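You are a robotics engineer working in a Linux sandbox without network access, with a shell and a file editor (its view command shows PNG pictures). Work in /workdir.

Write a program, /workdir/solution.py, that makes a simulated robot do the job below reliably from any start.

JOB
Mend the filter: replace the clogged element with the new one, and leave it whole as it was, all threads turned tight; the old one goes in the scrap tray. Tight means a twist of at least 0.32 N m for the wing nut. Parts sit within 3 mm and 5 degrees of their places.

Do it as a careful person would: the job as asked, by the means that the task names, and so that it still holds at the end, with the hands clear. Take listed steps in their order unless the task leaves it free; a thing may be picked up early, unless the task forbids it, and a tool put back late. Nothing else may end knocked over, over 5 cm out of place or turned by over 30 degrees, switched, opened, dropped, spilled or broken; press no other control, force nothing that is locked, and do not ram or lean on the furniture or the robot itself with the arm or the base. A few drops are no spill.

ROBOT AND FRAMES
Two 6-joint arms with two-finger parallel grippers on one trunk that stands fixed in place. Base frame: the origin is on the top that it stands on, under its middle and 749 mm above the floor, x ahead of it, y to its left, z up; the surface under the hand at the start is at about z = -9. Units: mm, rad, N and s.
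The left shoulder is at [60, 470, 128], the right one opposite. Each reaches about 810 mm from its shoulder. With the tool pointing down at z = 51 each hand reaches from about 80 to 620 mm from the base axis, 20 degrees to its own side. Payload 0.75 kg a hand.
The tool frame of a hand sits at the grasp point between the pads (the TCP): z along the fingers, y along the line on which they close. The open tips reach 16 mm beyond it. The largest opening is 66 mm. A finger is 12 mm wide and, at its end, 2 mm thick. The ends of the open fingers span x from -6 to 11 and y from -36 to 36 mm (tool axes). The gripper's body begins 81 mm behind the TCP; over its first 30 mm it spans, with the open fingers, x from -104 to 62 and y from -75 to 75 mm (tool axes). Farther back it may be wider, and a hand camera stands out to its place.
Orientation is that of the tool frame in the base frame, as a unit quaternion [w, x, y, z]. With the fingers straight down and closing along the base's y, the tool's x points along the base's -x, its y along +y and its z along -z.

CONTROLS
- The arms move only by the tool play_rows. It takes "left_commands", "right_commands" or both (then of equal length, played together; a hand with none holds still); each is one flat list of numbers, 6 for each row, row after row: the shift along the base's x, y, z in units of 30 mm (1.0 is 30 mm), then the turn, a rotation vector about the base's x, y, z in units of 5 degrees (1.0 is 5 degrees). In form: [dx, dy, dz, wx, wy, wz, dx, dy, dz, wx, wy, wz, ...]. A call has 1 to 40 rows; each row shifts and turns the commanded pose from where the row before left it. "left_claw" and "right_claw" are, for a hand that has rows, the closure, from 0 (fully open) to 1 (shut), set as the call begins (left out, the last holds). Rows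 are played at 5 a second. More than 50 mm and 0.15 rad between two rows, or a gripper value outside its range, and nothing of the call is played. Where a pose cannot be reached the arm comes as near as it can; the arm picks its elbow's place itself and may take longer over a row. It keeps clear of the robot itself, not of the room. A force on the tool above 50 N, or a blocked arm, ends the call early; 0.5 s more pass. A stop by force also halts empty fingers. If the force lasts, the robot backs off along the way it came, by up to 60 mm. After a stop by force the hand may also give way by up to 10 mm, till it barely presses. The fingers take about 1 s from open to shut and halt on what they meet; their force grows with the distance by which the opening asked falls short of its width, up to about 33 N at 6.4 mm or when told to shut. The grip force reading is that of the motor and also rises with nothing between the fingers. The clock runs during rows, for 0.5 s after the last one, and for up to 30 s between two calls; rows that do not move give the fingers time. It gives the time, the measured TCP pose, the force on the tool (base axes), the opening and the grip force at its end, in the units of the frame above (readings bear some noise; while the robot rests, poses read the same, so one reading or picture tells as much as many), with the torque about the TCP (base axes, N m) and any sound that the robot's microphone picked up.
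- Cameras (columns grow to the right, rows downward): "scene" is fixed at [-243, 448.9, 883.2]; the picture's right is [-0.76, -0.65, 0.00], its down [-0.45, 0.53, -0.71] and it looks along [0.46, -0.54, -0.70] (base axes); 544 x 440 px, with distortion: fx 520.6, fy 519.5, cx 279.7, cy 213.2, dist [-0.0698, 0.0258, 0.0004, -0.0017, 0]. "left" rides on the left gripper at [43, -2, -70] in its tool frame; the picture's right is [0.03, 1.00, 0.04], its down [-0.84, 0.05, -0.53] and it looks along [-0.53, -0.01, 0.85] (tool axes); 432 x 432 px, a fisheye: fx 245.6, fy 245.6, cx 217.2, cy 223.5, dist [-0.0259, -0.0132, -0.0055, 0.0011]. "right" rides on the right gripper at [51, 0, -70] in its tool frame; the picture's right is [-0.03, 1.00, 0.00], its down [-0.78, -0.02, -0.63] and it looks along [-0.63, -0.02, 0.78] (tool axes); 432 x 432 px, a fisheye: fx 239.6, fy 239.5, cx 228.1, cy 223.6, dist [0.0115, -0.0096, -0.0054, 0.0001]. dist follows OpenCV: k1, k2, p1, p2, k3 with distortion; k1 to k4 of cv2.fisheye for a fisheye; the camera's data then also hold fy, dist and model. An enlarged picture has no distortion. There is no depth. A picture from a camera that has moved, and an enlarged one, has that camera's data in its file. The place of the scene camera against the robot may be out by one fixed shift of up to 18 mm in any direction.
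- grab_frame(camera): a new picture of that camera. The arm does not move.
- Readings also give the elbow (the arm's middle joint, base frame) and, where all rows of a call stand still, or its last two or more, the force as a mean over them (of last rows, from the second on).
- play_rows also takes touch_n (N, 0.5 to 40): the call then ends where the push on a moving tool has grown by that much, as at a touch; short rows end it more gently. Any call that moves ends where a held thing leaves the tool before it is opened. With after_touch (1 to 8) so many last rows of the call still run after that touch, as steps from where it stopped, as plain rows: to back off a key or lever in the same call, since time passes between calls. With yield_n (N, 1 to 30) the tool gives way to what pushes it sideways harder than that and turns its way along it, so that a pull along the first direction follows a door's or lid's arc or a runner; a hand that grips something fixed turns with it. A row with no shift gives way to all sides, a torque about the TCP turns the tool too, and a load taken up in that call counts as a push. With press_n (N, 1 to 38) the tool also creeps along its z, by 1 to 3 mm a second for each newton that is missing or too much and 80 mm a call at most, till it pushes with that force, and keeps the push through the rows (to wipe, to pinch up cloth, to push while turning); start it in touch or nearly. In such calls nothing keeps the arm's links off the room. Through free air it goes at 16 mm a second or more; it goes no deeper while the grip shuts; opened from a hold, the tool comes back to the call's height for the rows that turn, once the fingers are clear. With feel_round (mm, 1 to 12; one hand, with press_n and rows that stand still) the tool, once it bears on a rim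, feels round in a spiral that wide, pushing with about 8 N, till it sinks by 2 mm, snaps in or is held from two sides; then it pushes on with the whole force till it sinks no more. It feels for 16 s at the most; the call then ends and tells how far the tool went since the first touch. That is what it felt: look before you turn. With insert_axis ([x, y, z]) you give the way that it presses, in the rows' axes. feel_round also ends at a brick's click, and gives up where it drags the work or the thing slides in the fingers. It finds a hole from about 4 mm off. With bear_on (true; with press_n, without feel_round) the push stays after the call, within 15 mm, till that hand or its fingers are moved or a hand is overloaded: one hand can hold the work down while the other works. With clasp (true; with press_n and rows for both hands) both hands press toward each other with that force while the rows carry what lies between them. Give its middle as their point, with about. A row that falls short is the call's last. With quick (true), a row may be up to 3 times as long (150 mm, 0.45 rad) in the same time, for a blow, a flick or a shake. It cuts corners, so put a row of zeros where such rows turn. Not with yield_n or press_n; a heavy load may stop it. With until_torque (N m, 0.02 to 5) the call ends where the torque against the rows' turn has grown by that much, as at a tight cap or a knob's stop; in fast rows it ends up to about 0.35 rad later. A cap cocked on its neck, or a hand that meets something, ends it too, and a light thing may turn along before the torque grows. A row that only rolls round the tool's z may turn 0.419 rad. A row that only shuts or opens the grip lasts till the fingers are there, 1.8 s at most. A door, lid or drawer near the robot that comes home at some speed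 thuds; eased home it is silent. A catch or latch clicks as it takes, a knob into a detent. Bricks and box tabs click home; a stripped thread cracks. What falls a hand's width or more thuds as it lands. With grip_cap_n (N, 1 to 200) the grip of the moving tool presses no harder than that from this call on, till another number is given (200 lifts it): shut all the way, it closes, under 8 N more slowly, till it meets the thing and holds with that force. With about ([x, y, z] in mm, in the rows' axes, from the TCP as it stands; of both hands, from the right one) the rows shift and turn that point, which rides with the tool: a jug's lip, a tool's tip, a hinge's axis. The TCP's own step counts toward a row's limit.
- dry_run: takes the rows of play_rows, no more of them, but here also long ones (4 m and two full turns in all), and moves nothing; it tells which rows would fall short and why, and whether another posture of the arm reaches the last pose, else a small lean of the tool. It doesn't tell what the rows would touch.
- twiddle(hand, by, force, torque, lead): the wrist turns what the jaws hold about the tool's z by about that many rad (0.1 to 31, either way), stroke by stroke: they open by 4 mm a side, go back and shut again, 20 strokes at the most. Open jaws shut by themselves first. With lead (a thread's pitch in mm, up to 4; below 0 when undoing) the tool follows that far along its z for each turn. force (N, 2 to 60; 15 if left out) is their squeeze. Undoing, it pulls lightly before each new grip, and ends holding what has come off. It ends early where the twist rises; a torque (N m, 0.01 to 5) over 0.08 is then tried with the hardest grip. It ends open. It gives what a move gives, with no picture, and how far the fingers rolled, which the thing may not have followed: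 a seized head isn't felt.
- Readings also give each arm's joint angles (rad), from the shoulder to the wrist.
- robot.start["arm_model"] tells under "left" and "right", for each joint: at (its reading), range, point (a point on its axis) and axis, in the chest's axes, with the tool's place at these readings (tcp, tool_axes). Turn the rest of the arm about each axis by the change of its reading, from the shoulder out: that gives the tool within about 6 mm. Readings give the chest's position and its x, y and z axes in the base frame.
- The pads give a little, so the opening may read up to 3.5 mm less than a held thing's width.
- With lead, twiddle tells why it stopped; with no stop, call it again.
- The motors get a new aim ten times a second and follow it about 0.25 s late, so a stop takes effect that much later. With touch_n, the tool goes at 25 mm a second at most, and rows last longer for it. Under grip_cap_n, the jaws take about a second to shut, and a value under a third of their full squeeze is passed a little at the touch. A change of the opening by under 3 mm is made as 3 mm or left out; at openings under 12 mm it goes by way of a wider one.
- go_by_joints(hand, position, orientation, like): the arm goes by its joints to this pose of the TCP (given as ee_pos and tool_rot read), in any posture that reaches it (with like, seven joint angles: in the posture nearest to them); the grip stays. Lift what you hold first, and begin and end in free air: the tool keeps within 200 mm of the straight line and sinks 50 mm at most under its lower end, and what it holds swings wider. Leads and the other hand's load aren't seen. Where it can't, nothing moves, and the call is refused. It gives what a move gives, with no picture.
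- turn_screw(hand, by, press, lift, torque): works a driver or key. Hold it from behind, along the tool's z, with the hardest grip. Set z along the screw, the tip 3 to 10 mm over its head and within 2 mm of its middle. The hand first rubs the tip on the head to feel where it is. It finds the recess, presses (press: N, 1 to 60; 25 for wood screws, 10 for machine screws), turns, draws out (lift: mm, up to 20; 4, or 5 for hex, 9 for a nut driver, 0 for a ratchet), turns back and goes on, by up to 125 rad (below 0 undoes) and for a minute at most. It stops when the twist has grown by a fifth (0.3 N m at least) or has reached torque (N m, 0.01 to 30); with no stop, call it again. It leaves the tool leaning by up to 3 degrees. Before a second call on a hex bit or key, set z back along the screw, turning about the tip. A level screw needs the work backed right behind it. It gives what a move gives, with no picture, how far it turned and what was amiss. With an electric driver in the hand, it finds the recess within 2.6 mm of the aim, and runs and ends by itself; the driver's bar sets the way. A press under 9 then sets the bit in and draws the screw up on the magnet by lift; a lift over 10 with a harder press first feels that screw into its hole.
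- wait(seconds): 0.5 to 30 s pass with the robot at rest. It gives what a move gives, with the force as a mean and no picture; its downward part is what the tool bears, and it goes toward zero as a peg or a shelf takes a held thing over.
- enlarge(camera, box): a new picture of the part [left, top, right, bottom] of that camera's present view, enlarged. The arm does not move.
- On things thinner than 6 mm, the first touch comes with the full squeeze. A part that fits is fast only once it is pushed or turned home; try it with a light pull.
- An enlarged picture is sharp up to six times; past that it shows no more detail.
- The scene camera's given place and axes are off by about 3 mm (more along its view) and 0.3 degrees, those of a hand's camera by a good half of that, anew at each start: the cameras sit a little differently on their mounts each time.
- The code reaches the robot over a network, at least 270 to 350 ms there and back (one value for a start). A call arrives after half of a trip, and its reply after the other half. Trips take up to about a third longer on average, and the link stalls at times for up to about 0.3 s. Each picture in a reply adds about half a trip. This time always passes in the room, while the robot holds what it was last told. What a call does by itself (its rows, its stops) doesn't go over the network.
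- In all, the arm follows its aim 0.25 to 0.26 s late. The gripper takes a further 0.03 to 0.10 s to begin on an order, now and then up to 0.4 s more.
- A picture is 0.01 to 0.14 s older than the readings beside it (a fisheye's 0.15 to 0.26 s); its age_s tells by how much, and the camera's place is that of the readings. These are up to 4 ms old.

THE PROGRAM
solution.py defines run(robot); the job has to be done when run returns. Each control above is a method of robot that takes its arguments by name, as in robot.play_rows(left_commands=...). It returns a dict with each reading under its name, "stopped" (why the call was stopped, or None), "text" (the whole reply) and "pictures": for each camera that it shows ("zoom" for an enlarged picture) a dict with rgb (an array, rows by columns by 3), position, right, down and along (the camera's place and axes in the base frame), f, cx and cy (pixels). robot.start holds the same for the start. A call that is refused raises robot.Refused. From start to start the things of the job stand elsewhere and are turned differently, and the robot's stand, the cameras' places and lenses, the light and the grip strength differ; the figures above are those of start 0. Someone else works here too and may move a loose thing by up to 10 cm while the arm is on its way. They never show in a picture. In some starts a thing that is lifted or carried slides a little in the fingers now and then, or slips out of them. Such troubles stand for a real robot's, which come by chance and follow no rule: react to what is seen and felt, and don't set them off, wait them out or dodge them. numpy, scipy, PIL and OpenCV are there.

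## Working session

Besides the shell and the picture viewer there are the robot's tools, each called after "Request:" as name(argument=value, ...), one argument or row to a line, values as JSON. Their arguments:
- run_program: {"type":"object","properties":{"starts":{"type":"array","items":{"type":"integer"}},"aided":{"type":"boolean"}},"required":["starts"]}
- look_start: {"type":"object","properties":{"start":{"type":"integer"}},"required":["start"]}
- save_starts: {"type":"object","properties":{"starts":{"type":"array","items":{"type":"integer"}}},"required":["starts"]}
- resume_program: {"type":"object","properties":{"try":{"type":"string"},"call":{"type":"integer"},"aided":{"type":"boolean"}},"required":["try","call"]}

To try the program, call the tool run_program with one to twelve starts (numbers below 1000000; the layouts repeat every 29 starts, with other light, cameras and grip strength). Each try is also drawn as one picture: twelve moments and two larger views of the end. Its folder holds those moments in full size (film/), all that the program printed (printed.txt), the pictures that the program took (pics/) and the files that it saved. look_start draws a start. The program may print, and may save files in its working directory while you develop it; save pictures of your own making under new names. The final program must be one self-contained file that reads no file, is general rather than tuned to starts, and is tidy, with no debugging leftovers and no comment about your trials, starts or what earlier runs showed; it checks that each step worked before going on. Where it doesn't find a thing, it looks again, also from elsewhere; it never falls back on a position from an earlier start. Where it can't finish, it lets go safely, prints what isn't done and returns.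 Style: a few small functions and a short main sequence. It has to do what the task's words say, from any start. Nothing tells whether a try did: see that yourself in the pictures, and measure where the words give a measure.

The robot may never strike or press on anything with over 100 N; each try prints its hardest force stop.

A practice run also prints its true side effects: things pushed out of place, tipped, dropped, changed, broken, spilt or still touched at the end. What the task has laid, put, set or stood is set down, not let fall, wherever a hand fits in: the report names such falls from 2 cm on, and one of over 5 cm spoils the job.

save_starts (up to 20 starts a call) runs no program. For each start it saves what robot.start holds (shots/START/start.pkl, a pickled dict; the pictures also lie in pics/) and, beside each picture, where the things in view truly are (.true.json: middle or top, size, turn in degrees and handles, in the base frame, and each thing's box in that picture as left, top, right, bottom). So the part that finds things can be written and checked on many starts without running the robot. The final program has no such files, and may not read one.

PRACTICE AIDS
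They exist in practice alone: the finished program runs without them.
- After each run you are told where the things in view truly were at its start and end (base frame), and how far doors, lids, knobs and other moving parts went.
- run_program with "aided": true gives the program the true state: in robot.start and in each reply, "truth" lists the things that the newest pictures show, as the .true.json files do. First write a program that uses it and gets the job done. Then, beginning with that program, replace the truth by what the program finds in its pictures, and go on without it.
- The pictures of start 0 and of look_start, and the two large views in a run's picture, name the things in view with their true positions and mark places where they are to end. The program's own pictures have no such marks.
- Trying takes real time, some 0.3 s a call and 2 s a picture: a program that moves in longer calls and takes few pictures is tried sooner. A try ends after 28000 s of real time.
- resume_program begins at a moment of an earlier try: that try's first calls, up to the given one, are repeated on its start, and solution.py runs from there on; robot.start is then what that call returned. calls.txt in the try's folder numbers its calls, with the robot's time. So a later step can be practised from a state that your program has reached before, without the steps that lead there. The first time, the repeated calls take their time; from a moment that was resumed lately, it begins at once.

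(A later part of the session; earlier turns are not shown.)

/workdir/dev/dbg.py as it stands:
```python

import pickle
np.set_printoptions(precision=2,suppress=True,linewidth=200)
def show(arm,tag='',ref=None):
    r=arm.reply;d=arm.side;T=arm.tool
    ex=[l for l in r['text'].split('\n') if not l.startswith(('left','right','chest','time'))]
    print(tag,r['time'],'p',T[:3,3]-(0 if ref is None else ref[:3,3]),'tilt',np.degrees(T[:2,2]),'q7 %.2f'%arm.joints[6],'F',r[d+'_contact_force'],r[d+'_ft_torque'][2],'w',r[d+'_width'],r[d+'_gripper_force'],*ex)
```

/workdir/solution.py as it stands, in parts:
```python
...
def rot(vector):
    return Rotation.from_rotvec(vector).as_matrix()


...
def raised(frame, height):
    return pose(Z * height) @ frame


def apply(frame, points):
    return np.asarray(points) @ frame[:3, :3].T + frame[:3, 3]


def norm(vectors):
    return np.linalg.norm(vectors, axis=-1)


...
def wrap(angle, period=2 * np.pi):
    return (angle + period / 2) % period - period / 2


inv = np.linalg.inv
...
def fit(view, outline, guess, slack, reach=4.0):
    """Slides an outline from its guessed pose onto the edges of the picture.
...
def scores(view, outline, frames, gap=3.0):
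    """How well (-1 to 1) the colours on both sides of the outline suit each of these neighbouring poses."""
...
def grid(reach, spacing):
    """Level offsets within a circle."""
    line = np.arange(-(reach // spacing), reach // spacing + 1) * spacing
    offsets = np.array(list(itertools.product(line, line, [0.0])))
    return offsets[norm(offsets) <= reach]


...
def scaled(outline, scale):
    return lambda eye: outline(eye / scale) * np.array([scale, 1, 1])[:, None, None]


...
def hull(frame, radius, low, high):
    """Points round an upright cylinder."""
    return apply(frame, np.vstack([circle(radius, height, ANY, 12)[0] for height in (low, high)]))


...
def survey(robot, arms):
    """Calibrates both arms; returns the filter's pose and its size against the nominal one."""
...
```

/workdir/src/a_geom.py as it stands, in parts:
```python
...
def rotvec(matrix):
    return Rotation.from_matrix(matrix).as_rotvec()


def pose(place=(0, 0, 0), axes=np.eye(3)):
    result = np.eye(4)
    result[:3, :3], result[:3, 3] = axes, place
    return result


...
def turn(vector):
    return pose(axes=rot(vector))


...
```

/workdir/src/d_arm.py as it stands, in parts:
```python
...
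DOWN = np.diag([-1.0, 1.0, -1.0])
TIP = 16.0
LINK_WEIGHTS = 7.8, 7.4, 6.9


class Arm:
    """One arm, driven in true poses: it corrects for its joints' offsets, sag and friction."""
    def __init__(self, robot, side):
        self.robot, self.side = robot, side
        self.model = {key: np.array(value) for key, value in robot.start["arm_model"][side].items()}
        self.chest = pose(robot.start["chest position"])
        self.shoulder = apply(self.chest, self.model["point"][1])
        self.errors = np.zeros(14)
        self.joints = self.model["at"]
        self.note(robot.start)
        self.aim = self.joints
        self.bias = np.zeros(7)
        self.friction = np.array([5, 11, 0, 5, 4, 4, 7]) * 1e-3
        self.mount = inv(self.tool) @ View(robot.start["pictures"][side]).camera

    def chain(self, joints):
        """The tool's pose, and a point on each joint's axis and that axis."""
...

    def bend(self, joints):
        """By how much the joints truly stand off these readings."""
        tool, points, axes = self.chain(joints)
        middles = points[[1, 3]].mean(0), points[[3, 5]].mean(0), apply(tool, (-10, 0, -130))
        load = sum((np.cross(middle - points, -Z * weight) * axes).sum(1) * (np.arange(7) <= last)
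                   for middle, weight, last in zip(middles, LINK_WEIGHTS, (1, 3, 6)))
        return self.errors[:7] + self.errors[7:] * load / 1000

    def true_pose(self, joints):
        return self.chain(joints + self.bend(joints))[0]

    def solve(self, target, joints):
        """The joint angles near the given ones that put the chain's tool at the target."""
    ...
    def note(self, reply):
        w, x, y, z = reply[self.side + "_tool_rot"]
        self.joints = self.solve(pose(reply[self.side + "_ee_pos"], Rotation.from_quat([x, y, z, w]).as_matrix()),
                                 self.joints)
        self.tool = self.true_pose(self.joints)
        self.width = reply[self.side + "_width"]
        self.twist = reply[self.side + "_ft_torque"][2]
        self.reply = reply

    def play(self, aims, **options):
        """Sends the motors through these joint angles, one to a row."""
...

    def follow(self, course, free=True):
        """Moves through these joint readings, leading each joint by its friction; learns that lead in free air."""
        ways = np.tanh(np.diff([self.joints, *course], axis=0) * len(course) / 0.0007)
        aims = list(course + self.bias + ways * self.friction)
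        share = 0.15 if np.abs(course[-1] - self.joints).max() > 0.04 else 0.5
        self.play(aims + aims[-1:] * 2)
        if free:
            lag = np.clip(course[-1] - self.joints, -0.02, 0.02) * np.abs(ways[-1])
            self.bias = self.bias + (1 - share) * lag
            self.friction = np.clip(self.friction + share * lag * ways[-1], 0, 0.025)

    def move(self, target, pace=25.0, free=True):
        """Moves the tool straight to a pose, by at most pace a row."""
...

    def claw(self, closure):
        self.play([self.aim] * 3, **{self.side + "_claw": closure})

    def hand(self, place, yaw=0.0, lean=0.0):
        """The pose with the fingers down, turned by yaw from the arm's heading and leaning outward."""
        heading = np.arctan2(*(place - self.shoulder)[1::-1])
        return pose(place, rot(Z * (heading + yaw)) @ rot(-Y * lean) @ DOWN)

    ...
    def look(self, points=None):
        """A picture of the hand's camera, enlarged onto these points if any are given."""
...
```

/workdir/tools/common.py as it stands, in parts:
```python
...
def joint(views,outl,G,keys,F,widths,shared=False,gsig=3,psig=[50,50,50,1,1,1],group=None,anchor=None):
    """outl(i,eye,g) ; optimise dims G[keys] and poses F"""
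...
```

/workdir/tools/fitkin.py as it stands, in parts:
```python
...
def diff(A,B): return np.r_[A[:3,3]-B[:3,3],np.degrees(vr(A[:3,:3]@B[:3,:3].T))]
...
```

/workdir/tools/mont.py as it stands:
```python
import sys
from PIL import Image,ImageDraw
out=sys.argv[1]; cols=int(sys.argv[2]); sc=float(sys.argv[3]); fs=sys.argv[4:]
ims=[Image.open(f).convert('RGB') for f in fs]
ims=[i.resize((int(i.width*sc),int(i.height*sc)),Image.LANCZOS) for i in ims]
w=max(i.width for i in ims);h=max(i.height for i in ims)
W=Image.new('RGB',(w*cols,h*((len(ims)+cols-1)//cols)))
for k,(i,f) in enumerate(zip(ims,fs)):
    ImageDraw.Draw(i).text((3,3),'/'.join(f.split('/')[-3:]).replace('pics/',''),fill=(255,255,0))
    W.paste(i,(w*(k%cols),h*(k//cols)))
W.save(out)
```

Request:
run_program(
  starts=[0,13],
)

```text
start 0: the program ran to its end; ended at 738 s after 312 calls; force stops 0; side effects: none; picture: runs/008_start0/film.png
truly, at the start (base frame, mm): new element middle [213.0, -194.0, 21.0], turned -160.0 degrees; sight ring middle [311.0, -165.0, 104.0], turned -86.0 degrees; filter cover middle [311.0, -165.0, 125.0], turned -86.0 degrees; wing nut middle [311.0, -165.0, 148.0], turned 155.0 degrees; clogged element middle [311.0, -165.0, 59.0], turned -86.0 degrees; scrap tray top [182.0, 94.0, -5.0], turned -56.0 degrees; diesel filter box middle [606.0, 526.0, 26.0], turned -118.0 degrees
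truly, at the end (base frame, mm): new element middle [213.0, -194.0, 21.0], turned -160.0 degrees; sight ring middle [311.0, -165.0, 104.0], turned -86.0 degrees; filter cover middle [311.0, -165.0, 125.0], turned -86.0 degrees; wing nut middle [311.0, -165.0, 148.0], turned 155.0 degrees; clogged element middle [311.0, -165.0, 59.0], turned -86.0 degrees; scrap tray top [182.0, 94.0, -5.0], turned -56.0 degrees

start 13: the program ran to its end; ended at 727 s after 313 calls; force stops 0; side effects: none; picture: runs/008_start13/film.png
truly, at the start (base frame, mm): new element middle [299.0, -220.0, 29.0], turned 130.0 degrees; sight ring middle [277.0, -43.0, 108.0], turned -88.0 degrees; filter cover middle [277.0, -43.0, 128.0], turned -88.0 degrees; wing nut middle [277.0, -43.0, 149.0], turned 40.0 degrees; clogged element middle [277.0, -43.0, 66.0], turned -88.0 degrees; scrap tray top [316.0, 298.0, 4.0], turned -56.0 degrees; scrap tray middle [316.0, 298.0, 17.0], turned -56.0 degrees; leaflet middle [603.0, -31.0, 133.0], turned -92.0 degrees
truly, at the end (base frame, mm): new element middle [299.0, -220.0, 29.0], turned 130.0 degrees; sight ring middle [277.0, -43.0, 108.0], turned -88.0 degrees; filter cover middle [277.0, -43.0, 128.0], turned -88.0 degrees; wing nut middle [277.0, -43.0, 149.0], turned 40.0 degrees; clogged element middle [277.0, -43.0, 66.0], turned -88.0 degrees; scrap tray top [316.0, 298.0, 4.0], turned -56.0 degrees; scrap tray middle [316.0, 298.0, 17.0], turned -56.0 degrees
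```

```bash
cd /workdir && python3 -c "import matplotlib; print(matplotlib.__version__)"; cat > tools/ctl1.py <<'E'
from common import *
for run in ('008_start0',):
  L=pickle.load(open(f'/workdir/runs/{run}/log.pkl','rb'))
  for side in('right',):
    l=[x for x in L if x['side']==side];ix=[0,1,3,4,5,6]
    np.set_printoptions(precision=1,formatter={'float':lambda x:'%6.1f'%x})
    for i,x in enumerate(l[:16]): print(x['tag'],len(x['aims']),(x['aims'][-1]-x['q'])[ix]*1e3,np.sign((x['aims'][-1]-l[i-1]['aims'][-1])[ix]).astype(int))
    r=[x for x in l if x['tag']=='ramp'];a0=r[0]['aims'][0]
    for x in r[::2]: print('%3.0f'%((x['aims'][0]-a0)[0]*1e3),(x['q']-a0)[ix]*1e3,(x['aims'][-1]-x['q'])[ix]*1e3,x['F'])
E
cd tools && python3 ctl1.py
```

```text
zero 2 [   0.1    0.3    0.0    0.0   -0.3    0.1] [ 1  1 -1  1  1  1]
far 32 [  10.9    1.7  -12.7  -13.1   -6.4   -7.4] [ 1  1 -1  1 -1 -1]
hold 1 [  10.9    0.3  -10.2  -13.1   -7.5   -7.4] [0 0 0 0 0 0]
hold 5 [  10.9    0.3  -10.2  -13.1   -7.5   -7.4] [0 0 0 0 0 0]
far 23 [   4.9  -18.8    8.0  -12.2  -17.8   -1.8] [-1 -1  1  1 -1 -1]
hold 1 [   5.0  -18.3    6.8  -12.2  -17.1   -1.6] [0 0 0 0 0 0]
hold 5 [   5.0  -18.3    6.8  -12.2  -17.1   -1.6] [0 0 0 0 0 0]
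far 16 [  13.0    4.3    0.7  -13.4  -15.2   18.6] [ 1  1  1  1 -1  1]
hold 1 [  13.0    4.3    0.4  -13.5  -14.9   18.6] [0 0 0 0 0 0]
hold 5 [  13.0    4.3    0.4  -13.5  -14.9   18.6] [0 0 0 0 0 0]
far 11 [   1.2  -10.5  -11.4  -14.1   -1.8   13.3] [-1 -1 -1 -1  1  1]
hold 1 [   2.7   -9.2  -10.7  -16.5   -3.3   14.9] [0 0 0 0 0 0]
hold 5 [   2.7   -9.2  -10.7  -16.5   -3.3   14.9] [0 0 0 0 0 0]
far 37 [  13.9   -5.4   -1.8  -20.4  -14.0   -0.6] [ 1  1 -1 -1  1 -1]
hold 1 [  13.9   -5.5   -1.3  -20.4  -14.4   -0.6] [0 0 0 0 0 0]
hold 5 [  13.9   -5.5   -1.3  -20.4  -14.4   -0.6] [0 0 0 0 0 0]
  0 [ -10.5   -7.4   15.1   12.2    1.4  -14.4] [  10.5    7.4  -15.1  -12.2   -1.4   14.4] [-4.4, -8.6, -4.3]
  2 [ -10.4   -8.6   16.8   13.0   -1.9   -5.3] [  12.4   12.6  -14.8  -11.0    3.9    9.3] [-0.8, -3.4, -0.7]
  4 [  -7.3   -3.1   16.5   13.6    1.8   -2.3] [  11.3   11.1  -12.5   -9.6    2.2   10.3] [-2.1, -5.4, -1.0]
  6 [  -4.7    1.6   13.9   15.7    3.0    0.4] [  10.7   10.4   -7.9   -9.7    3.0   11.6] [1.4, 1.7, 4.0]
  8 [  -1.5    7.0   15.7   15.0   10.3    3.6] [   9.5    9.0   -7.7   -7.0   -2.3   12.4] [0.8, 0.4, 2.0]
 10 [   0.4    8.8   19.6   20.0    8.6   12.7] [   9.6   11.2   -9.6  -10.0    1.4    7.3] [0.1, -2.2, 1.2]
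 12 [   3.2   14.8   21.1   21.3   14.4   14.5] [   8.8    9.2   -9.1   -9.3   -2.4    9.5] [-2.2, -3.6, -0.2]
 14 [   5.1   17.0   21.1   24.3   12.8   23.7] [   8.9   11.0   -7.1  -10.3    1.2    4.3] [0.4, -0.5, 2.4]
 12 [   4.0   17.7   23.0   24.6   14.7   22.6] [   8.0    6.3  -11.0  -12.6   -2.7    1.4] [-1.0, -3.9, -0.9]
 10 [   5.0   17.4   23.3   22.4   11.3   19.0] [   5.0    2.6  -13.3  -12.4   -1.3    1.0] [-2.7, -5.4, -3.0]
  8 [   4.9   17.2   22.6   22.1    7.6   18.9] [   3.1   -1.2  -14.6  -14.1    0.4   -2.9] [-0.7, -0.3, 0.0]
  6 [   6.0   17.6   22.0   17.5    8.3   12.8] [  -0.0   -5.6  -16.0  -11.5   -2.3   -0.8] [-3.6, -2.8, -3.7]
  4 [   4.7   17.8   16.8   13.2    6.5    9.6] [  -0.7   -9.8  -12.8   -9.2   -2.5   -1.6] [2.4, 3.7, -1.0]
  2 [   1.8   15.5   17.3   11.7    2.2    6.7] [   0.2  -11.5  -15.3   -9.7   -0.2   -2.7] [0.3, 2.4, -3.7]
  0 [  -0.1   12.8   18.4   12.3    1.1    4.8] [   0.1  -12.8  -18.4  -12.3   -1.1   -4.8] [-0.1, 1.3, -3.4]
 -2 [  -2.8   12.3    9.9   11.5    1.2   -5.0] [   0.8  -16.3  -11.9  -13.5   -3.2    1.0] [0.0, 0.9, -3.6]
 -4 [  -4.3    3.4   11.0    3.3   -4.7   -5.7] [   0.3  -11.4  -15.0   -7.3    0.7   -2.3] [2.2, 5.5, -0.9]
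 -6 [  -7.0    1.2    8.3    5.8   -3.6   -9.3] [   1.0  -13.2  -14.3  -11.8   -2.4   -2.7] [1.2, 4.5, -2.1]
 -8 [  -9.2    0.2    4.8    4.4   -5.2  -10.6] [   1.2  -16.2  -12.8  -12.4   -2.8   -5.4] [-0.5, 1.7, -4.0]
-10 [ -13.1   -5.0    3.6    4.9   -6.1  -24.4] [   3.1  -15.0  -13.6  -14.9   -3.9    4.4] [0.8, 3.1, -2.8]
-12 [ -13.4  -12.3   -0.7   -2.2  -11.1  -24.9] [   1.4  -11.7  -11.3   -9.8   -0.9    0.9] [2.4, 4.4, 1.0]
-14 [ -15.1  -15.7   -1.8   -2.5  -11.0  -23.9] [   1.1  -12.3  -12.2  -11.5   -3.0   -4.1] [2.2, 4.3, -1.8]
-12 [ -14.1  -17.7   -1.1   -3.5  -11.5  -23.0] [   2.1   -6.3  -10.9   -8.5   -0.5   -1.0] [0.5, 2.2, -1.9]
-10 [ -14.9  -17.6   -1.2   -1.7  -12.5  -23.7] [   4.9   -2.4   -8.8   -8.3    2.5    3.7] [3.5, 6.2, 2.9]
 -8 [ -14.9  -17.9   -0.1   -2.5  -10.5  -23.7] [   6.9    1.9   -7.9   -5.5    2.5    7.7] [1.8, 2.7, 2.0]
 -6 [ -14.7  -16.2   -2.0   -0.3   -2.4  -23.4] [   8.7    4.2   -4.0   -5.7   -3.6   11.4] [0.8, -2.0, 1.3]
 -4 [ -13.3  -18.0    2.5    1.4   -6.1  -13.0] [   9.3   10.0   -6.5   -5.4    2.1    5.0] [1.2, 1.4, 2.9]
 -2 [ -13.2  -12.3    4.5    8.4   -1.7  -12.7] [  11.2    8.3   -6.5  -10.4   -0.3    8.7] [-0.8, -3.8, 0.5]
  0 [  -9.8   -4.5    8.0    8.5    3.1   -9.3] [   9.8    4.5   -8.0   -8.5   -3.1    9.3] [-0.1, -3.3, 0.7]Traceback (most recent call last):
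  File "<string>", line 1, in <module>
    import matplotlib; print(matplotlib.__version__)
    ^^^^^^^^^^^^^^^^^
ModuleNotFoundError: No module named 'matplotlib'
```

```bash
cd /workdir && cat > tools/ctl1.py <<'E'
from common import *
class R: pass
for run,s in (('008_start0',0),):
  L=pickle.load(open(f'/workdir/runs/{run}/log.pkl','rb'));rb=R();rb.start=pickle.load(open(f'/workdir/shots/{s}/start.pkl','rb'))
  for side in('right',):
    arm=Arm(rb,side)
    l=[x for x in L if x['side']==side];ix=[0,1,3,4,5,6]
    np.set_printoptions(precision=1,formatter={'float':lambda x:'%5.1f'%x})
    r=[x for x in l if x['tag']=='ramp'];a0=r[0]['aims'][0]
    for x in r[:46]: print('%3.0f'%((x['aims'][0]-a0)[0]*1e3),((x['qr']-np.array(r[0]['qr']))[ix]*1e3).round().astype(int),(x['aims'][-1]-x['qr'])[ix]*1e3,(arm.chain(x['q'])[0]-arm.chain(np.array(x['qr']))[0])[:3,3],(arm.chain(x['q'])[0]-arm.chain(a0)[0])[:3,3])
E
cd tools && python3 ctl1.py
```

```text
  0 [0 0 0 0 0 0] [ 10.2   7.5 -13.8 -10.0  -0.2  13.2] [ -0.5  -0.3  -0.4] [ -0.1  -4.3  -1.4]
  1 [1 0 0 0 0 9] [ 10.2   9.5 -12.8  -9.0   0.8   6.2] [ -0.3  -0.4  -0.4] [ -0.3  -4.2  -1.4]
  2 [ 1  0  0  0 -1  9] [ 11.2  11.5 -11.8  -8.0   2.8   8.2] [ -0.3  -0.3  -0.4] [ -0.2  -4.0  -1.4]
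  3 [ 1  4  0  4  0 11] [ 12.2   9.5 -10.8 -11.0   2.8   8.2] [ -0.6  -0.5   0.1] [ -1.1  -3.6  -2.6]
  4 [ 3  6  0  4  2 12] [ 11.2   9.5  -9.8 -10.0   1.8   9.2] [ -0.2  -0.6  -0.1] [ -1.5  -3.5  -3.6]
  5 [ 5  7  0  4  2 14] [ 10.2  10.5  -8.8  -9.0   2.8   9.2] [  0.0  -0.0  -0.6] [ -2.0  -2.5  -4.5]
  6 [ 5  7  0  6  0 14] [ 11.2  12.5  -7.8 -10.0   5.8  11.2] [ -0.3  -0.3  -0.9] [ -2.5  -2.2  -4.8]
  7 [ 8 14  2  6  9 16] [  9.2   7.5  -8.8  -9.0  -2.2  11.2] [ -0.2  -0.1  -0.1] [ -4.2  -2.8  -7.5]
  8 [ 8 14  2  6  9 17] [ 10.2   9.5  -7.8  -8.0  -1.2  12.2] [ -0.2  -0.1  -0.1] [ -4.2  -2.8  -7.5]
  9 [ 8 16  2  9  7 24] [ 11.2   9.5  -6.8 -10.0   1.8   7.2] [ -0.2   0.0   0.0] [ -4.5  -1.9  -8.2]
 10 [10 16  6  9  7 28] [ 10.2  11.5  -9.8  -9.0   2.8   5.2] [ -0.5   0.0  -0.0] [ -5.9  -2.2  -9.4]
 11 [14 16  6  9  7 28] [  7.2  13.5  -8.8  -8.0   3.8   7.2] [ -0.1   0.1  -0.4] [ -7.0  -1.4  -9.8]
 12 [14 23  7  9 14 28] [  8.2   8.5  -8.8  -7.0  -2.2   9.2] [ -0.2  -0.0   0.2] [ -7.6  -2.4 -12.3]
 13 [15 23  7  9 13 30] [  8.2  10.5  -7.8  -6.0  -0.2   9.2] [ -0.4  -0.0   0.1] [ -8.0  -2.0 -12.4]
 14 [15 25  7 13 11 37] [  9.2  10.5  -6.8  -9.0   2.8   4.2] [ -0.5  -0.2   0.2] [ -8.6  -1.3 -13.2]
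 13 [15 25  7 13 13 37] [  8.2   8.5  -7.8 -10.0  -0.2   2.2] [ -0.3   0.1   0.0] [ -8.6  -1.4 -13.3]
 12 [15 27  7 13 16 37] [  7.2   4.5  -8.8 -11.0  -4.2   0.2] [ -0.1  -0.2   0.1] [ -8.6  -2.1 -14.0]
 11 [15 27  7 13 13 35] [  6.2   2.5  -9.8 -12.0  -2.2   0.2] [ -0.2  -0.3   0.2] [ -8.4  -1.6 -14.0]
 10 [15 27  7 13 13 33] [  5.2   0.5 -10.8 -13.0  -3.2   0.2] [ -0.1  -0.3   0.2] [ -8.3  -1.6 -14.0]
  9 [15 27  7 13 13 33] [  4.2  -1.5 -11.8 -14.0  -4.2  -1.8] [ -0.1  -0.3   0.2] [ -8.3  -1.6 -14.0]
  8 [15 27  7 11  9 33] [  3.2  -3.5 -12.8 -13.0  -1.2  -3.8] [ -0.3  -0.1   0.4] [ -7.8  -0.9 -13.8]
  7 [15 27  7 11  9 33] [  2.2  -5.5 -13.8 -14.0  -2.2  -5.8] [ -0.3  -0.1   0.4] [ -7.8  -0.9 -13.8]
  6 [15 27  7  9  9 24] [  1.2  -7.5 -14.8 -13.0  -3.2   1.2] [ -0.3  -0.1   0.4] [ -7.4  -1.1 -13.8]
  5 [15 27  2  9 13 23] [  0.2  -9.5 -10.8 -14.0  -8.2   0.2] [ -0.1  -0.3   0.3] [ -7.1  -1.1 -12.4]
  4 [15 27  2  2  7 23] [ -0.8 -11.5 -11.8  -8.0  -3.2  -1.8] [ -0.3  -0.1   0.4] [ -5.5  -0.5 -12.4]
  3 [14 23  2  2  0 23] [ -0.8  -9.5 -12.8  -9.0   2.8  -3.8] [ -0.5  -0.1  -0.3] [ -4.8   0.2 -11.5]
  2 [12 23  2  2  2 19] [  0.2 -11.5 -13.8 -10.0  -0.2  -1.8] [ -0.1  -0.3  -0.4] [ -3.9  -0.7 -11.6]
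  1 [12 21  2  2  2 19] [ -0.8 -11.5 -14.8 -11.0  -1.2  -3.8] [  0.1  -0.4  -0.5] [ -3.8  -1.0 -10.8]
  0 [10 21  2  2  2 17] [  0.2 -13.5 -15.8 -12.0  -2.2  -3.8] [ -0.3  -0.2  -0.5] [ -3.4  -1.2 -10.8]
 -1 [ 8 21 -3  2  2  9] [  1.2 -15.5 -11.8 -13.0  -3.2   2.2] [ -0.2   0.1  -0.3] [ -2.1  -0.4  -9.2]
 -2 [ 7 20 -5  2  2  9] [  1.2 -16.5 -10.8 -14.0  -4.2   0.2] [ -0.1   0.0  -0.2] [ -1.5  -0.4  -8.1]
 -3 [ 5 18 -5  2  0  7] [  2.2 -16.5 -11.8 -15.0  -3.2   0.2] [ -0.3  -0.3  -0.4] [ -0.9  -0.9  -7.4]
 -4 [ 5 13 -5 -7 -5  7] [  1.2 -13.5 -12.8  -7.0   0.8  -1.8] [ -0.7  -0.3   0.3] [  0.6  -1.3  -4.7]
 -5 [ 5 11 -5 -5 -7  7] [  0.2 -13.5 -13.8 -10.0   1.8  -3.8] [ -0.2  -0.6   0.1] [  0.8  -1.2  -4.0]
 -6 [ 3  9 -7 -5 -5  5] [  1.2 -13.5 -12.8 -11.0  -1.2  -3.8] [ -0.5  -0.3  -0.3] [  1.2  -1.5  -3.0]
 -7 [ 3  9 -8 -5 -5  4] [  0.2 -15.5 -12.8 -12.0  -2.2  -4.8] [  0.0  -0.3  -0.0] [  1.8  -1.3  -2.4]
 -8 [  1   7 -10  -5  -5   2] [  1.2 -15.5 -11.8 -13.0  -3.2  -4.8] [  0.1  -0.1  -0.6] [  2.7  -1.3  -1.5]
 -9 [  0   4 -10  -5  -5  -9] [  1.2 -14.5 -12.8 -14.0  -4.2   4.2] [  0.2  -0.3  -0.0] [  3.1  -2.0   0.3]
-10 [ -2   2 -12  -5  -5  -9] [  2.2 -14.5 -11.8 -15.0  -5.2   2.2] [  0.3  -0.2  -0.8] [  4.0  -2.1   1.0]
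-11 [ -4  -3 -15  -7 -12 -10] [  3.2 -11.5  -9.8 -14.0   0.8   1.2] [ -0.7   0.1  -0.1] [  4.8  -1.1   4.7]
-12 [ -4  -5 -15 -12 -12 -10] [  2.2 -11.5 -10.8 -10.0  -0.2  -0.8] [ -0.4  -0.0  -0.2] [  5.9  -1.9   5.4]
-13 [ -4  -5 -17 -12 -10 -10] [  1.2 -13.5  -9.8 -11.0  -3.2  -2.8] [ -0.5  -0.4  -0.6] [  5.8  -2.3   5.6]
-14 [ -4  -8 -17 -12 -12 -10] [  0.2 -12.5 -10.8 -12.0  -2.2  -4.8] [  0.2  -0.6  -0.3] [  6.5  -2.4   7.2]
-13 [ -4  -8 -17 -12 -15 -10] [  1.2 -10.5  -9.8 -11.0   1.8  -2.8] [  0.1  -0.2   0.4] [  6.7  -1.5   7.9]
-12 [ -4  -8 -17 -12 -12 -10] [  2.2  -8.5  -8.8 -10.0  -0.2  -0.8] [ -0.1  -0.7   0.3] [  6.2  -2.5   7.8]
-11 [ -4  -8 -17 -12 -12 -10] [  3.2  -6.5  -7.8  -9.0   0.8   1.2] [ -0.1  -0.7   0.3] [  6.2  -2.5   7.8]
```

```bash
cd /workdir && cat > tools/ctl2.py <<'E'
from common import *
class R: pass
ix=[0,1,3,4,5,6]
for run,s in (('008_start0',0),('008_start13',13)):
  L=pickle.load(open(f'/workdir/runs/{run}/log.pkl','rb'));rb=R();rb.start=pickle.load(open(f'/workdir/shots/{s}/start.pkl','rb'))
  for side in('left','right',):
    arm=Arm(rb,side);T0=arm.chain(arm.joints)[0];arm.errors=np.r_[np.zeros(7),np.ones(7)]
    l=[x for x in L if x['side']==side]
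    for a,b in zip(l,l[1:]): b['dq']=b['q']-a['q'];b['load']=arm.bend(b['q'])
    def data(tag): return [x for x in l if x['tag']==tag]
    def res(p,D):
        E=[]
        for x in D:
            T=arm.chain(x['aims'][-1])[0];T=pose(p[:3])@T@turn(p[3:6]*1e-3);a=arm.solve(T,x['aims'][-1])
            E.append((a-x['q'])[ix]*1e3-p[6:12]*x['load'][ix]-p[12:18]*np.sign(x['dq'][ix]))
        return np.array(E)
    D=data('far');m=np.abs([x['dq'][ix] for x in D])>.02
    r=least_squares(lambda p:np.r_[res(p,D)[m],p*.01],np.zeros(18)+.1,diff_step=None,x_scale=1,jac=lambda p:np.transpose([(np.r_[res(p+e,D)[m],(p+e)*.01]-np.r_[res(p,D)[m],p*.01]) for e in np.eye(18)]),max_nfev=3)
    p=r.x;print(run,side,'dp',p[:3],'dR',p[3:6],'DOWN',rotvec(T0[:3,:3].T@DOWN)*1e3,'\n  sag',p[6:12],'fr',p[12:],'rms',np.sqrt((res(p,D)**2*m).sum(0)/m.sum(0)),'load',np.mean([x['load'][ix] for x in D],0))
    for n in(1,3):
      D=[x for x in data('jump') if len(x['aims'])==n];q=p.copy();q[12:]=0;E=res(q,D);dq=np.array([x['dq'][ix] for x in D]);out=[]
      for j in range(6):
        k=np.abs(dq[:,j])>.003;A=np.c_[np.ones(k.sum()),np.sign(dq[k,j])];c=np.linalg.lstsq(A,E[k,j],rcond=None)[0];out.append([*c,np.std(E[k,j]-A@c)])
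      print('  jump',n,'bias,fr,rms',*np.transpose(out))
E
cd tools && python3 ctl2.py
```

```text
008_start0 left dp [ 0.05 -0.34  0.6 ] dR [-0.01 -0.16  0.01] DOWN [  2. -20.   0.] 
  sag [ 0.1  -0.72 -0.11  0.14  0.09  0.1 ] fr [0.28 0.36 0.51 0.03 0.11 0.28] rms [ 7.62  9.25 11.52  8.38  6.99  6.83] load [ 0.    3.96  3.21 -0.01  0.08  0.  ]
  jump 1 bias,fr,rms [-1.54 -2.14 -6.12 -0.08 -2.79  0.34] [ 4.08 14.49  5.99  1.01 -0.55  5.22] [1.26 1.44 2.17 1.6  2.92 2.43]
  jump 3 bias,fr,rms [-0.92 -3.95 -7.43  0.31 -3.36 -0.07] [ 4.44 10.7   0.87  0.39  0.97  6.1 ] [0.71 2.71 0.   1.65 2.73 2.04]
008_start0 right dp [ 0.44 -0.75  0.41] dR [-0.49 -0.08  0.06] DOWN [-10. -14.   2.] 
  sag [ 0.1   0.01 -0.27  0.13  0.08  0.1 ] fr [ 0.16  0.29  0.35 -0.05  0.12  0.25] rms [ 6.74  8.7  11.2  10.23 10.76  6.95] load [ 0.    3.79  3.27 -0.02  0.11  0.  ]
  jump 1 bias,fr,rms [ -1.02  -1.69 -10.76 -10.33   3.     2.28] [ 1.02 12.69  5.35  2.95  1.17  4.51] [0.73 1.   2.45 2.17 2.88 3.33]
  jump 3 bias,fr,rms [  3.66  -3.86 -10.19  -9.28   1.82   0.86] [4.78 9.43 3.66 0.74 0.3  4.67] [0.7  2.67 3.62 1.28 3.71 2.86]
008_start13 left dp [ 0.72 -0.26  1.03] dR [0.42 0.23 0.11] DOWN [ 20. -12.  -4.] 
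  sag [ 0.1  -0.12  0.34  0.11  0.09  0.1 ] fr [0.13 0.13 0.14 0.12 0.08 0.16] rms [ 8.01 14.22 18.25 14.31 25.09 10.32] load [ 0.    3.94  3.2  -0.01  0.08  0.  ]
  jump 1 bias,fr,rms [  6.56  -9.08   4.89 -18.78 -16.18   1.55] [ 5.38 10.96 -0.04  1.34  1.48  5.68] [2.42 3.29 4.49 2.29 4.49 4.47]
  jump 3 bias,fr,rms [  5.4   -4.39   4.74 -17.23 -15.79   2.86] [ 6.06 10.65  4.74  2.77  0.38  3.91] [0.35 1.61 0.92 1.46 3.51 3.38]
008_start13 right dp [ 0.78 -0.3   0.96] dR [-0.35  0.23  0.02] DOWN [-20. -12.   8.] 
  sag [0.1  0.15 0.23 0.11 0.08 0.1 ] fr [0.09 0.17 0.2  0.06 0.11 0.15] rms [10.95 13.52 17.29 18.45 25.72 11.45] load [ 0.    3.78  3.26 -0.02  0.11  0.  ]
  jump 1 bias,fr,rms [ 11.12   3.08  -8.53 -21.11  -9.19   9.56] [ 4.85 12.82  2.17  1.66  1.91  4.87] [2.85 1.62 5.05 1.5  5.43 2.07]
  jump 3 bias,fr,rms [ 10.46   0.79  -9.38 -20.06  -8.78   4.82] [ 1.34  9.74  1.93  0.71 -0.89  3.38] [1.7  3.45 7.75 2.08 3.1  2.18]
```

```bash
cd /workdir/tools && python3 - <<'E'
s=open('ctl2.py').read()
a=s.index("    r=least_squares");b=s.index("p=r.x;")
s=s[:a]+"""    p=np.zeros(18)
    for it in range(2):
        f=lambda p:np.r_[res(p,D)[m],p*.05];f0=f(p);J=np.transpose([f(p+e)-f0 for e in np.eye(18)]);p=p-np.linalg.lstsq(J,f0,rcond=None)[0]
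    """+s[b+6:]
open('ctl2.py','w').write(s)
E
python3 ctl2.py
```

```text
008_start0 left dp [-1.02  0.36  4.35] dR [ -0.41 -10.55  -0.73] DOWN [  2. -20.   0.] 
  sag [ 0.   -3.77 -1.92 -0.17  2.98  4.38] fr [5.63 9.29 9.48 1.43 0.98 6.43] rms [2.86 3.24 4.82 2.69 4.5  3.86] load [ 0.    3.96  3.21 -0.01  0.08  0.  ]
  jump 1 bias,fr,rms [ 0.12  3.62  2.44 -0.53 -5.2   2.72] [ 4.12 14.29  5.87  1.05 -0.54  5.28] [1.24 1.4  2.49 1.62 2.88 2.43]
  jump 3 bias,fr,rms [ 0.71  1.84  1.14 -0.13 -5.89  2.32] [ 4.46 10.56  1.17  0.41  1.04  6.17] [0.71 2.68 0.   1.64 2.66 2.08]
008_start0 right dp [-2.21 -2.51  5.34] dR [ -9.17 -14.81   0.06] DOWN [-10. -14.   2.] 
  sag [ -0.    -4.61  -1.06 -13.5  -18.32   1.22] fr [ 5.65 10.41  6.7   2.27  1.42  7.85] rms [1.97 3.08 3.89 2.29 3.58 3.94] load [ 0.    3.79  3.27 -0.02  0.11  0.  ]
  jump 1 bias,fr,rms [-1.34  3.35  3.42 -1.73 -1.99  1.91] [ 1.34 12.46  5.58  2.91  1.26  4.57] [0.7  1.   2.42 2.15 2.82 3.37]
  jump 3 bias,fr,rms [ 3.08  1.26  4.02 -0.64 -3.23  0.59] [4.78 9.25 3.41 0.66 0.4  4.76] [0.73 2.61 3.38 1.31 3.89 2.81]
008_start13 left dp [-1.08  0.08  8.7 ] dR [18.   -9.41 -0.88] DOWN [ 20. -12.  -4.] 
  sag [ -0.    -2.49  -3.99 -10.13   6.93  10.47] fr [5.89 7.99 9.01 2.54 1.66 6.4 ] rms [2.33 2.48 4.59 3.04 4.05 3.54] load [ 0.    3.94  3.2  -0.01  0.08  0.  ]
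  jump 1 bias,fr,rms [ 1.53 -5.72  6.9  -1.18 -4.55 -1.54] [ 5.42 10.56  0.14  1.34  1.55  5.77] [2.46 3.31 5.2  2.31 4.5  4.32]
  jump 3 bias,fr,rms [ 0.37 -1.2   5.96  0.32 -4.29 -0.16] [ 6.1  10.31  5.96  2.7   0.45  3.9 ] [0.32 1.58 1.79 1.51 3.51 3.47]
008_start13 right dp [-1.94 -3.48  9.44] dR [-20.17 -11.92   0.57] DOWN [-20. -12.   8.] 
  sag [  0.    -3.69  -2.07 -17.77 -16.14   1.11] fr [5.35 9.21 8.52 1.18 2.46 8.06] rms [2.31 2.8  3.93 2.59 3.73 3.01] load [ 0.    3.78  3.26 -0.02  0.11  0.  ]
  jump 1 bias,fr,rms [ 3.65  1.7   1.18 -1.37 -0.63  3.54] [ 4.9  12.43  2.65  1.58  1.92  5.02] [2.94 1.77 4.84 1.55 5.33 2.  ]
  jump 3 bias,fr,rms [ 2.9  -0.29  0.54 -0.31 -0.28 -0.96] [ 1.46  9.4   1.66  0.58 -0.69  3.47] [1.66 3.41 7.54 2.05 3.11 2.23]
```

```bash
cd /workdir
ls runs/007_start10/pics | grep -v json | tr '\n' ' '; python3 tools/mont.py v/m.png 3 1.2 runs/007_start10/pics/000_right.png runs/007_start10/pics/*[1-9]*_right.png runs/007_start16/pics/110_right.png
```

```text
000_left.png 000_right.png 000_scene.png 004_zoom.png 013_zoom.png 017_zoom.png 024_zoom.png 027_zoom.png 029_zoom.png 032_zoom.png 036_zoom.png 038_zoom.png 041_zoom.png 043_zoom.png 046_zoom.png 048_zoom.png 051_zoom.png 087_zoom.png 102_zoom.png 104_zoom.png 105_right.png 117_zoom.png 119_zoom.png 128_zoom.png 131_zoom.png 137_zoom.png 139_zoom.png 144_zoom.png 147_zoom.png 151_zoom.png 154_zoom.png 160_zoom.png 
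```

View /workdir/v/m.png

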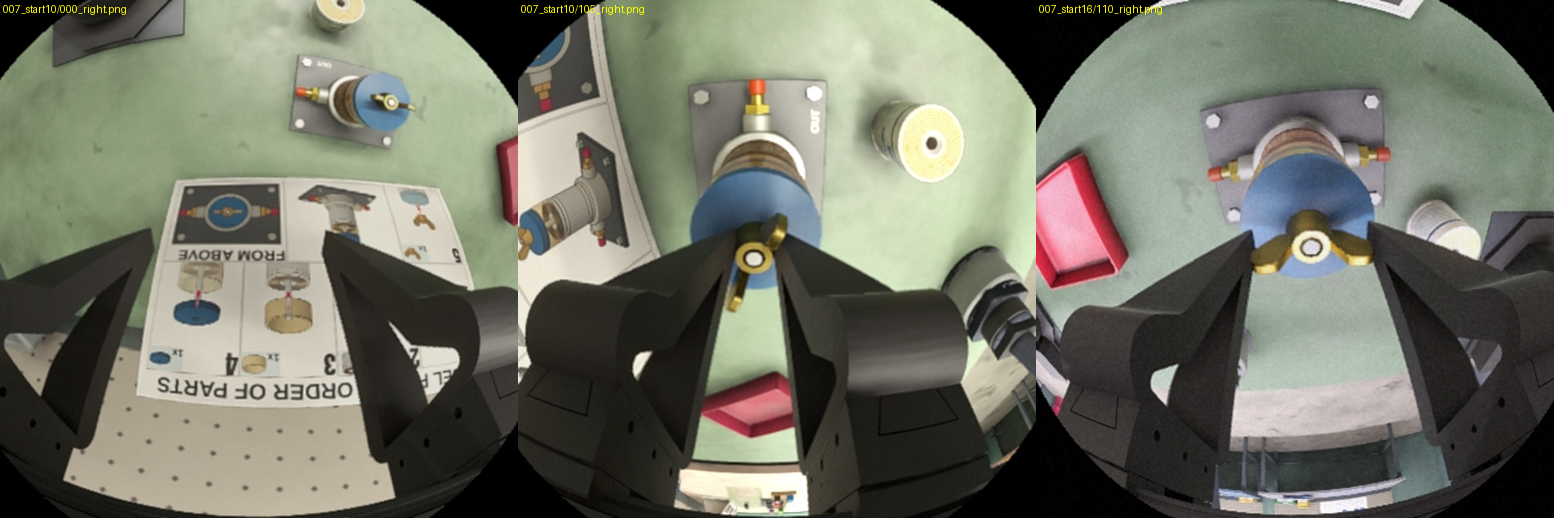

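```bash
cd /workdir && python3 - <<'E'
s=open('src/d_arm.py').read()
s=s.replace('''LINK_WEIGHTS = 7.8, 7.4, 6.9
''','''LINK_WEIGHTS = 7.8, 7.4, 6.9
SAG = np.array([0, 3.6, 0, 2.2, 0, 0, 0]) / 1000
FRICTION = np.array([5, 10, 0, 5.5, 2, 1.5, 6]) / 1000
''')
s=s.replace('''        self.joints = self.model["at"]
        self.note(robot.start)
        self.aim = self.joints
        self.bias = np.zeros(7)
        self.friction = np.array([5, 11, 0, 5, 4, 4, 7]) * 1e-3
''','''        self.bias = np.zeros(7)
        self.note(robot.start)
        self.aim = self.solve(pose(self.tool[:3, 3] + 7 * Z, DOWN), self.joints)
''')
a=s.index("    def bend(");b=s.index("    def true_pose")
s=s[:a]+'''    def load(self, joints):
        """The torque of the arm's own weight on each joint."""
        tool, points, axes = self.chain(joints)
        middles = points[[1, 3]].mean(0), points[[3, 5]].mean(0), apply(tool, (-10, 0, -130))
        return sum((np.cross(middle - points, -Z * weight) * axes).sum(1) * (np.arange(7) <= last) / 1000
                   for middle, weight, last in zip(middles, LINK_WEIGHTS, (1, 3, 6)))

    def bend(self, joints):
        """By how much the joints truly stand off these readings."""
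        return self.errors[:7] + self.errors[7:] * self.load(joints)

'''+s[b:]
s=s.replace('''        self.joints = self.solve(pose(reply[self.side + "_ee_pos"], Rotation.from_quat([x, y, z, w]).as_matrix()),
                                 self.joints)
''','''        read = pose(reply[self.side + "_ee_pos"], Rotation.from_quat([x, y, z, w]).as_matrix())
        self.joints = self.solve(read, np.array(reply[self.side + "_joint angles"]))
''')
a=s.index("    def follow(");b=s.index("    def claw(")
s=s[:a]+'''    def move(self, target, pace=26.0, free=True):
        """Moves the tool straight to a pose, leading each joint by its friction; learns from moves in free air."""
        shift, swing = (target - self.tool)[:3, 3], rotvec(target[:3, :3] @ self.tool[:3, :3].T)
        count = 1 + int(1.5 * max(norm(shift), 220 * norm(swing)) / pace)
        parts = np.polyval([-2, 3, 0, 0], np.linspace(0, 1, count + 1))
        course = [self.joints]
        for part in parts[1:]:
            true = self.solve(pose(self.tool[:3, 3] + part * shift, rot(part * swing) @ self.tool[:3, :3]), course[-1])
            course.append(true - self.bend(true - self.bend(true)))
        rates = np.diff(course, axis=0) / np.diff(parts)[:, None]
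        leads = np.sign(rates) * (np.abs(rates) > 0.0012) * FRICTION
        aims = [joints + self.bias + lead - SAG * self.load(joints) for joints, lead in zip(course[1:], leads)]
        self.play(aims + aims[-1:] * 2)
        if free:
            self.bias = self.bias + 0.5 * np.clip(course[-1] - self.joints, -0.01, 0.01)

    def settle(self, target, within=0.5, pace=26.0):
        """Moves to a pose in free air and corrects till the tool is there."""
        for allowed in within * np.linspace(1, 2, 12):
            swing = norm(rotvec(target[:3, :3] @ self.tool[:3, :3].T))
            if norm((target - self.tool)[:3, 3] * [1, 1, 0.3]) < allowed and swing < 0.02 * allowed:
                return
            self.move(target, pace)

    def roll(self, angle, pace=0.14):
        """Turns the wrist alone, clockwise from above; a push or pull on the tool stays."""
        aims = np.linspace(self.aim, self.aim + angle * np.eye(7)[6], 2 + int(abs(angle) / pace))
        self.play([*aims[1:], aims[-1]])

'''+s[b:]
open('src/d_arm.py','w').write(s)
E
cat > dev/e5.py <<'E'
def run(robot):
    arms=[Arm(robot,s) for s in('left','right')]
    base,s=survey(robot,arms)
    arm=min(arms,key=lambda a:norm(a.shoulder-base[:3,3]))
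    def see(g,tilt=.005,dz=3):
        v=arm.look(hull(g,35,0,25));o=scaled(nut_outline,s)
        fr=np.array([pose(d)@raised(g,z)@turn(Z*a) for d in grid(2,1) for z in np.arange(-dz,dz+.1,1.5) for a in np.arange(0,np.pi,.07)])
        n,_,sh=fit(v,o,fr[scores(v,o,fr,1.3).argmax()],[1,1,2,tilt,tilt,.2],1.5)
        print('   nut %.2f'%sh,apply(inv(base),n[:3,3])/s,'%.0f'%np.degrees(np.arctan2(n[1,0],n[0,0])%np.pi),np.degrees(n[:2,2]),'inhand',apply(inv(arm.tool),n[:3,3]));return n
    def sh(tag):
        r=arm.reply;d=arm.side;print(tag,'%.0f'%r['time'],arm.tool[:3,3]-T[:3,3],np.degrees(arm.tool[:2,2]).round(1),'F',r[d+'_contact_force'][2],'T',arm.twist,'lag %.3f'%(arm.aim[6]-arm.joints[6]),'w',arm.width,*[l for l in r['text'].split('\n') if not l.startswith(('left','right','chest','time'))])
    def grasp(n,mid):
        T=arm.hand(n[:3,3]);yaw=wrap(np.arctan2(n[1,0],n[0,0])-np.arctan2(T[1,0],T[0,0])-mid,np.pi)+mid
        return arm.hand(np.r_[base[:2,3],n[2,3]+TIP+5*s],yaw),yaw
    n=see(raised(base,135*s))
    for k in range(30):
        T,yaw=grasp(n,-1.35)
        if k==0: arm.settle(raised(T,30));arm.claw(0.15)
        arm.settle(T,.6);arm.claw(1)
        arm.roll(-(1.8-yaw));sh('turned %d'%k)
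        z=arm.tool[2,3];arm.move(raised(arm.tool,5),free=False);sh(' pull')
        n=see(n)
        if arm.tool[2,3]-z>3:
            arm.move(raised(arm.tool,6),free=False);sh(' pull')
            if arm.tool[2,3]-z>8: break
        arm.move(T,free=False);arm.claw(.15)
    arm.move(raised(arm.tool,15));n=see(raised(n,arm.tool[2,3]-z-4),.05,6);robot.grab_frame(camera=arm.side)
    held=inv(arm.tool)@n
    T=arm.hand(np.r_[base[:2,3],arm.tool[2,3]],1.6);T=pose(apply(base,Z*147*s)-(T@held)[:3,3])@T
    arm.settle(raised(T,20));arm.settle(raised(T,5),.3);see(arm.tool@held,.05);sh('over')
    arm.move(raised(arm.tool,-10),3,free=False);sh('down');n=see(arm.tool@held,.05)
    for k in range(30):
        for i in range(4):
            arm.roll(np.pi/4)
            if abs(arm.twist)>.3: break
        sh('on %d'%k);n=see(n)
        if abs(arm.twist)>.3:
            for i in range(8):
                arm.roll(.02);sh(' tight')
                if abs(arm.twist)>.6: break
            if abs(arm.twist)>.6: break
        if k<3:
            arm.move(raised(arm.tool,5),free=False);sh(' pull');arm.move(raised(T,-3),free=False)
        arm.claw(.15);T,yaw=grasp(n,1.35);arm.settle(T,.6);arm.claw(1)
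    arm.claw(.15);arm.move(raised(arm.tool,60));see(n)
E
cat src/*.py dev/dbg.py dev/e5.py > solution.py
```

```text
(no output)
```

Request:
run_program(
  starts=[16],
)

```text
start 16: the program crashed; ended at 107 s after 47 calls; force stops 0; side effects: the hand isn't clear of us filter cover; us filter nut was turned back after it was tightened; picture: runs/009_start16/film.png
truly, at the start (base frame, mm): new element middle [155.0, -274.0, 28.0], turned -106.0 degrees; sight ring middle [235.0, -138.0, 108.0], turned -88.0 degrees; filter cover middle [235.0, -138.0, 128.0], turned -88.0 degrees; wing nut middle [235.0, -138.0, 148.0], turned -88.0 degrees; clogged element middle [235.0, -138.0, 65.0], turned -88.0 degrees; scrap tray top [209.0, 155.0, 3.0], turned -84.0 degrees; diesel filter box middle [577.0, 419.0, 34.0], turned -112.0 degrees; diesel filter box middle [581.0, 539.0, 34.0], turned -100.0 degrees; leaflet middle [492.0, -68.0, 123.0], turned -101.0 degrees
truly, at the end (base frame, mm): new element middle [155.0, -274.0, 28.0], turned -106.0 degrees; sight ring middle [235.0, -138.0, 108.0], turned -88.0 degrees; filter cover middle [235.0, -138.0, 128.0], turned -88.0 degrees; wing nut middle [235.0, -138.0, 149.0], turned -150.0 degrees; clogged element middle [235.0, -138.0, 65.0], turned -88.0 degrees; scrap tray top [209.0, 155.0, 3.0], turned -84.0 degrees; leaflet middle [492.0, -68.0, 123.0], turned -101.0 degrees; scrap tray middle [209.0, 155.0, 16.0], turned -84.0 degrees; diesel filter box middle [577.0, 419.0, 34.0], turned -112.0 degrees
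mount 0.9518072289156626 [-0.06 -0.31 -0.39  0.    0.    0.01]
sight left 0.7592241372968941 [ 216.44 -159.3    16.98]
sight left 0.713998236579527 [ 223.2  -159.22   22.08]
sight left 0.7997658222536498 [ 216.09 -158.06   19.5 ]
sight left 0.8247893824944131 [ 211.3  -157.17   10.42]
sight left 0.7313028982301422 [ 216.81 -156.13   13.68]
sight left 0.8296371599833171 [ 219.46 -157.69   16.93]
mount 0.9227386713602456 [ 0.4   2.99  0.77 -0.   -0.   -0.01]
sight right 0.9013285822600814 [ 227.83 -129.16    5.2 ]
sight right 0.8278424522563224 [ 226.07 -129.64    4.2 ]
sight right 0.7750718500069866 [ 228.48 -131.73    7.64]
sight right 0.7724893355765612 [ 230.41 -130.12    6.27]
sight right 0.8977143424646961 [ 229.31 -129.86    4.12]
sight right 0.9073524693080358 [ 228.6  -130.26    4.83]
cal [ 229.4  -134.82   -5.11] -87.65157982812251 59.428596521740694 0.6754650536204172 [array([ 0.68,  0.3 ,  0.  ,  0.16, -3.69,  2.68,  0.7 ,  0.  ,  0.02, -0.  ,  0.13,  0.7 , -0.23,  0.  ]), array([ 0.95,  0.88, -0.  , -0.7 , -1.24,  0.68,  0.94,  0.  , -0.08,  0.  ,  0.19,  0.31,  0.12,  0.  ])]
   nut 0.18 [ -1.17  -1.11 137.98] 100 [0.11 0.05] inhand [-99.88 194.4  195.38]
turned 0 98 [ 0.07 -1.06  2.01] [0.1 0.2] F 4.2 T -0.14 lag -0.012 w 14.0
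 pull 99 [ 0.07 -1.05  2.12] [0.2 0.2] F -8.4 T 0.15 lag 0.002 w 14.1
   nut 0.83 [  0.65  -0.96 135.76] 139 [-0.06 -0.03] inhand [-1.14  0.04 25.52]
Traceback (most recent call last):
  File "solution.py", line 517, in run
    arm.settle(T,.6);arm.claw(1)
    ~~~~~~~~~~^^^^^^
  File "solution.py", line 343, in settle
    self.move(target, pace)
    ~~~~~~~~~^^^^^^^^^^^^^^
  File "solution.py", line 333, in move
    self.play(aims + aims[-1:] * 2)
    ~~~~~~~~~^^^^^^^^^^^^^^^^^^^^^^
  File "solution.py", line 315, in play
    self.note(self.robot.play_rows(**commands, **options))
              ~~~~~~~~~~~~~~~~~~~~^^^^^^^^^^^^^^^^^^^^^^^
Refused: row 1 steps farther than a row can; nothing moved
```

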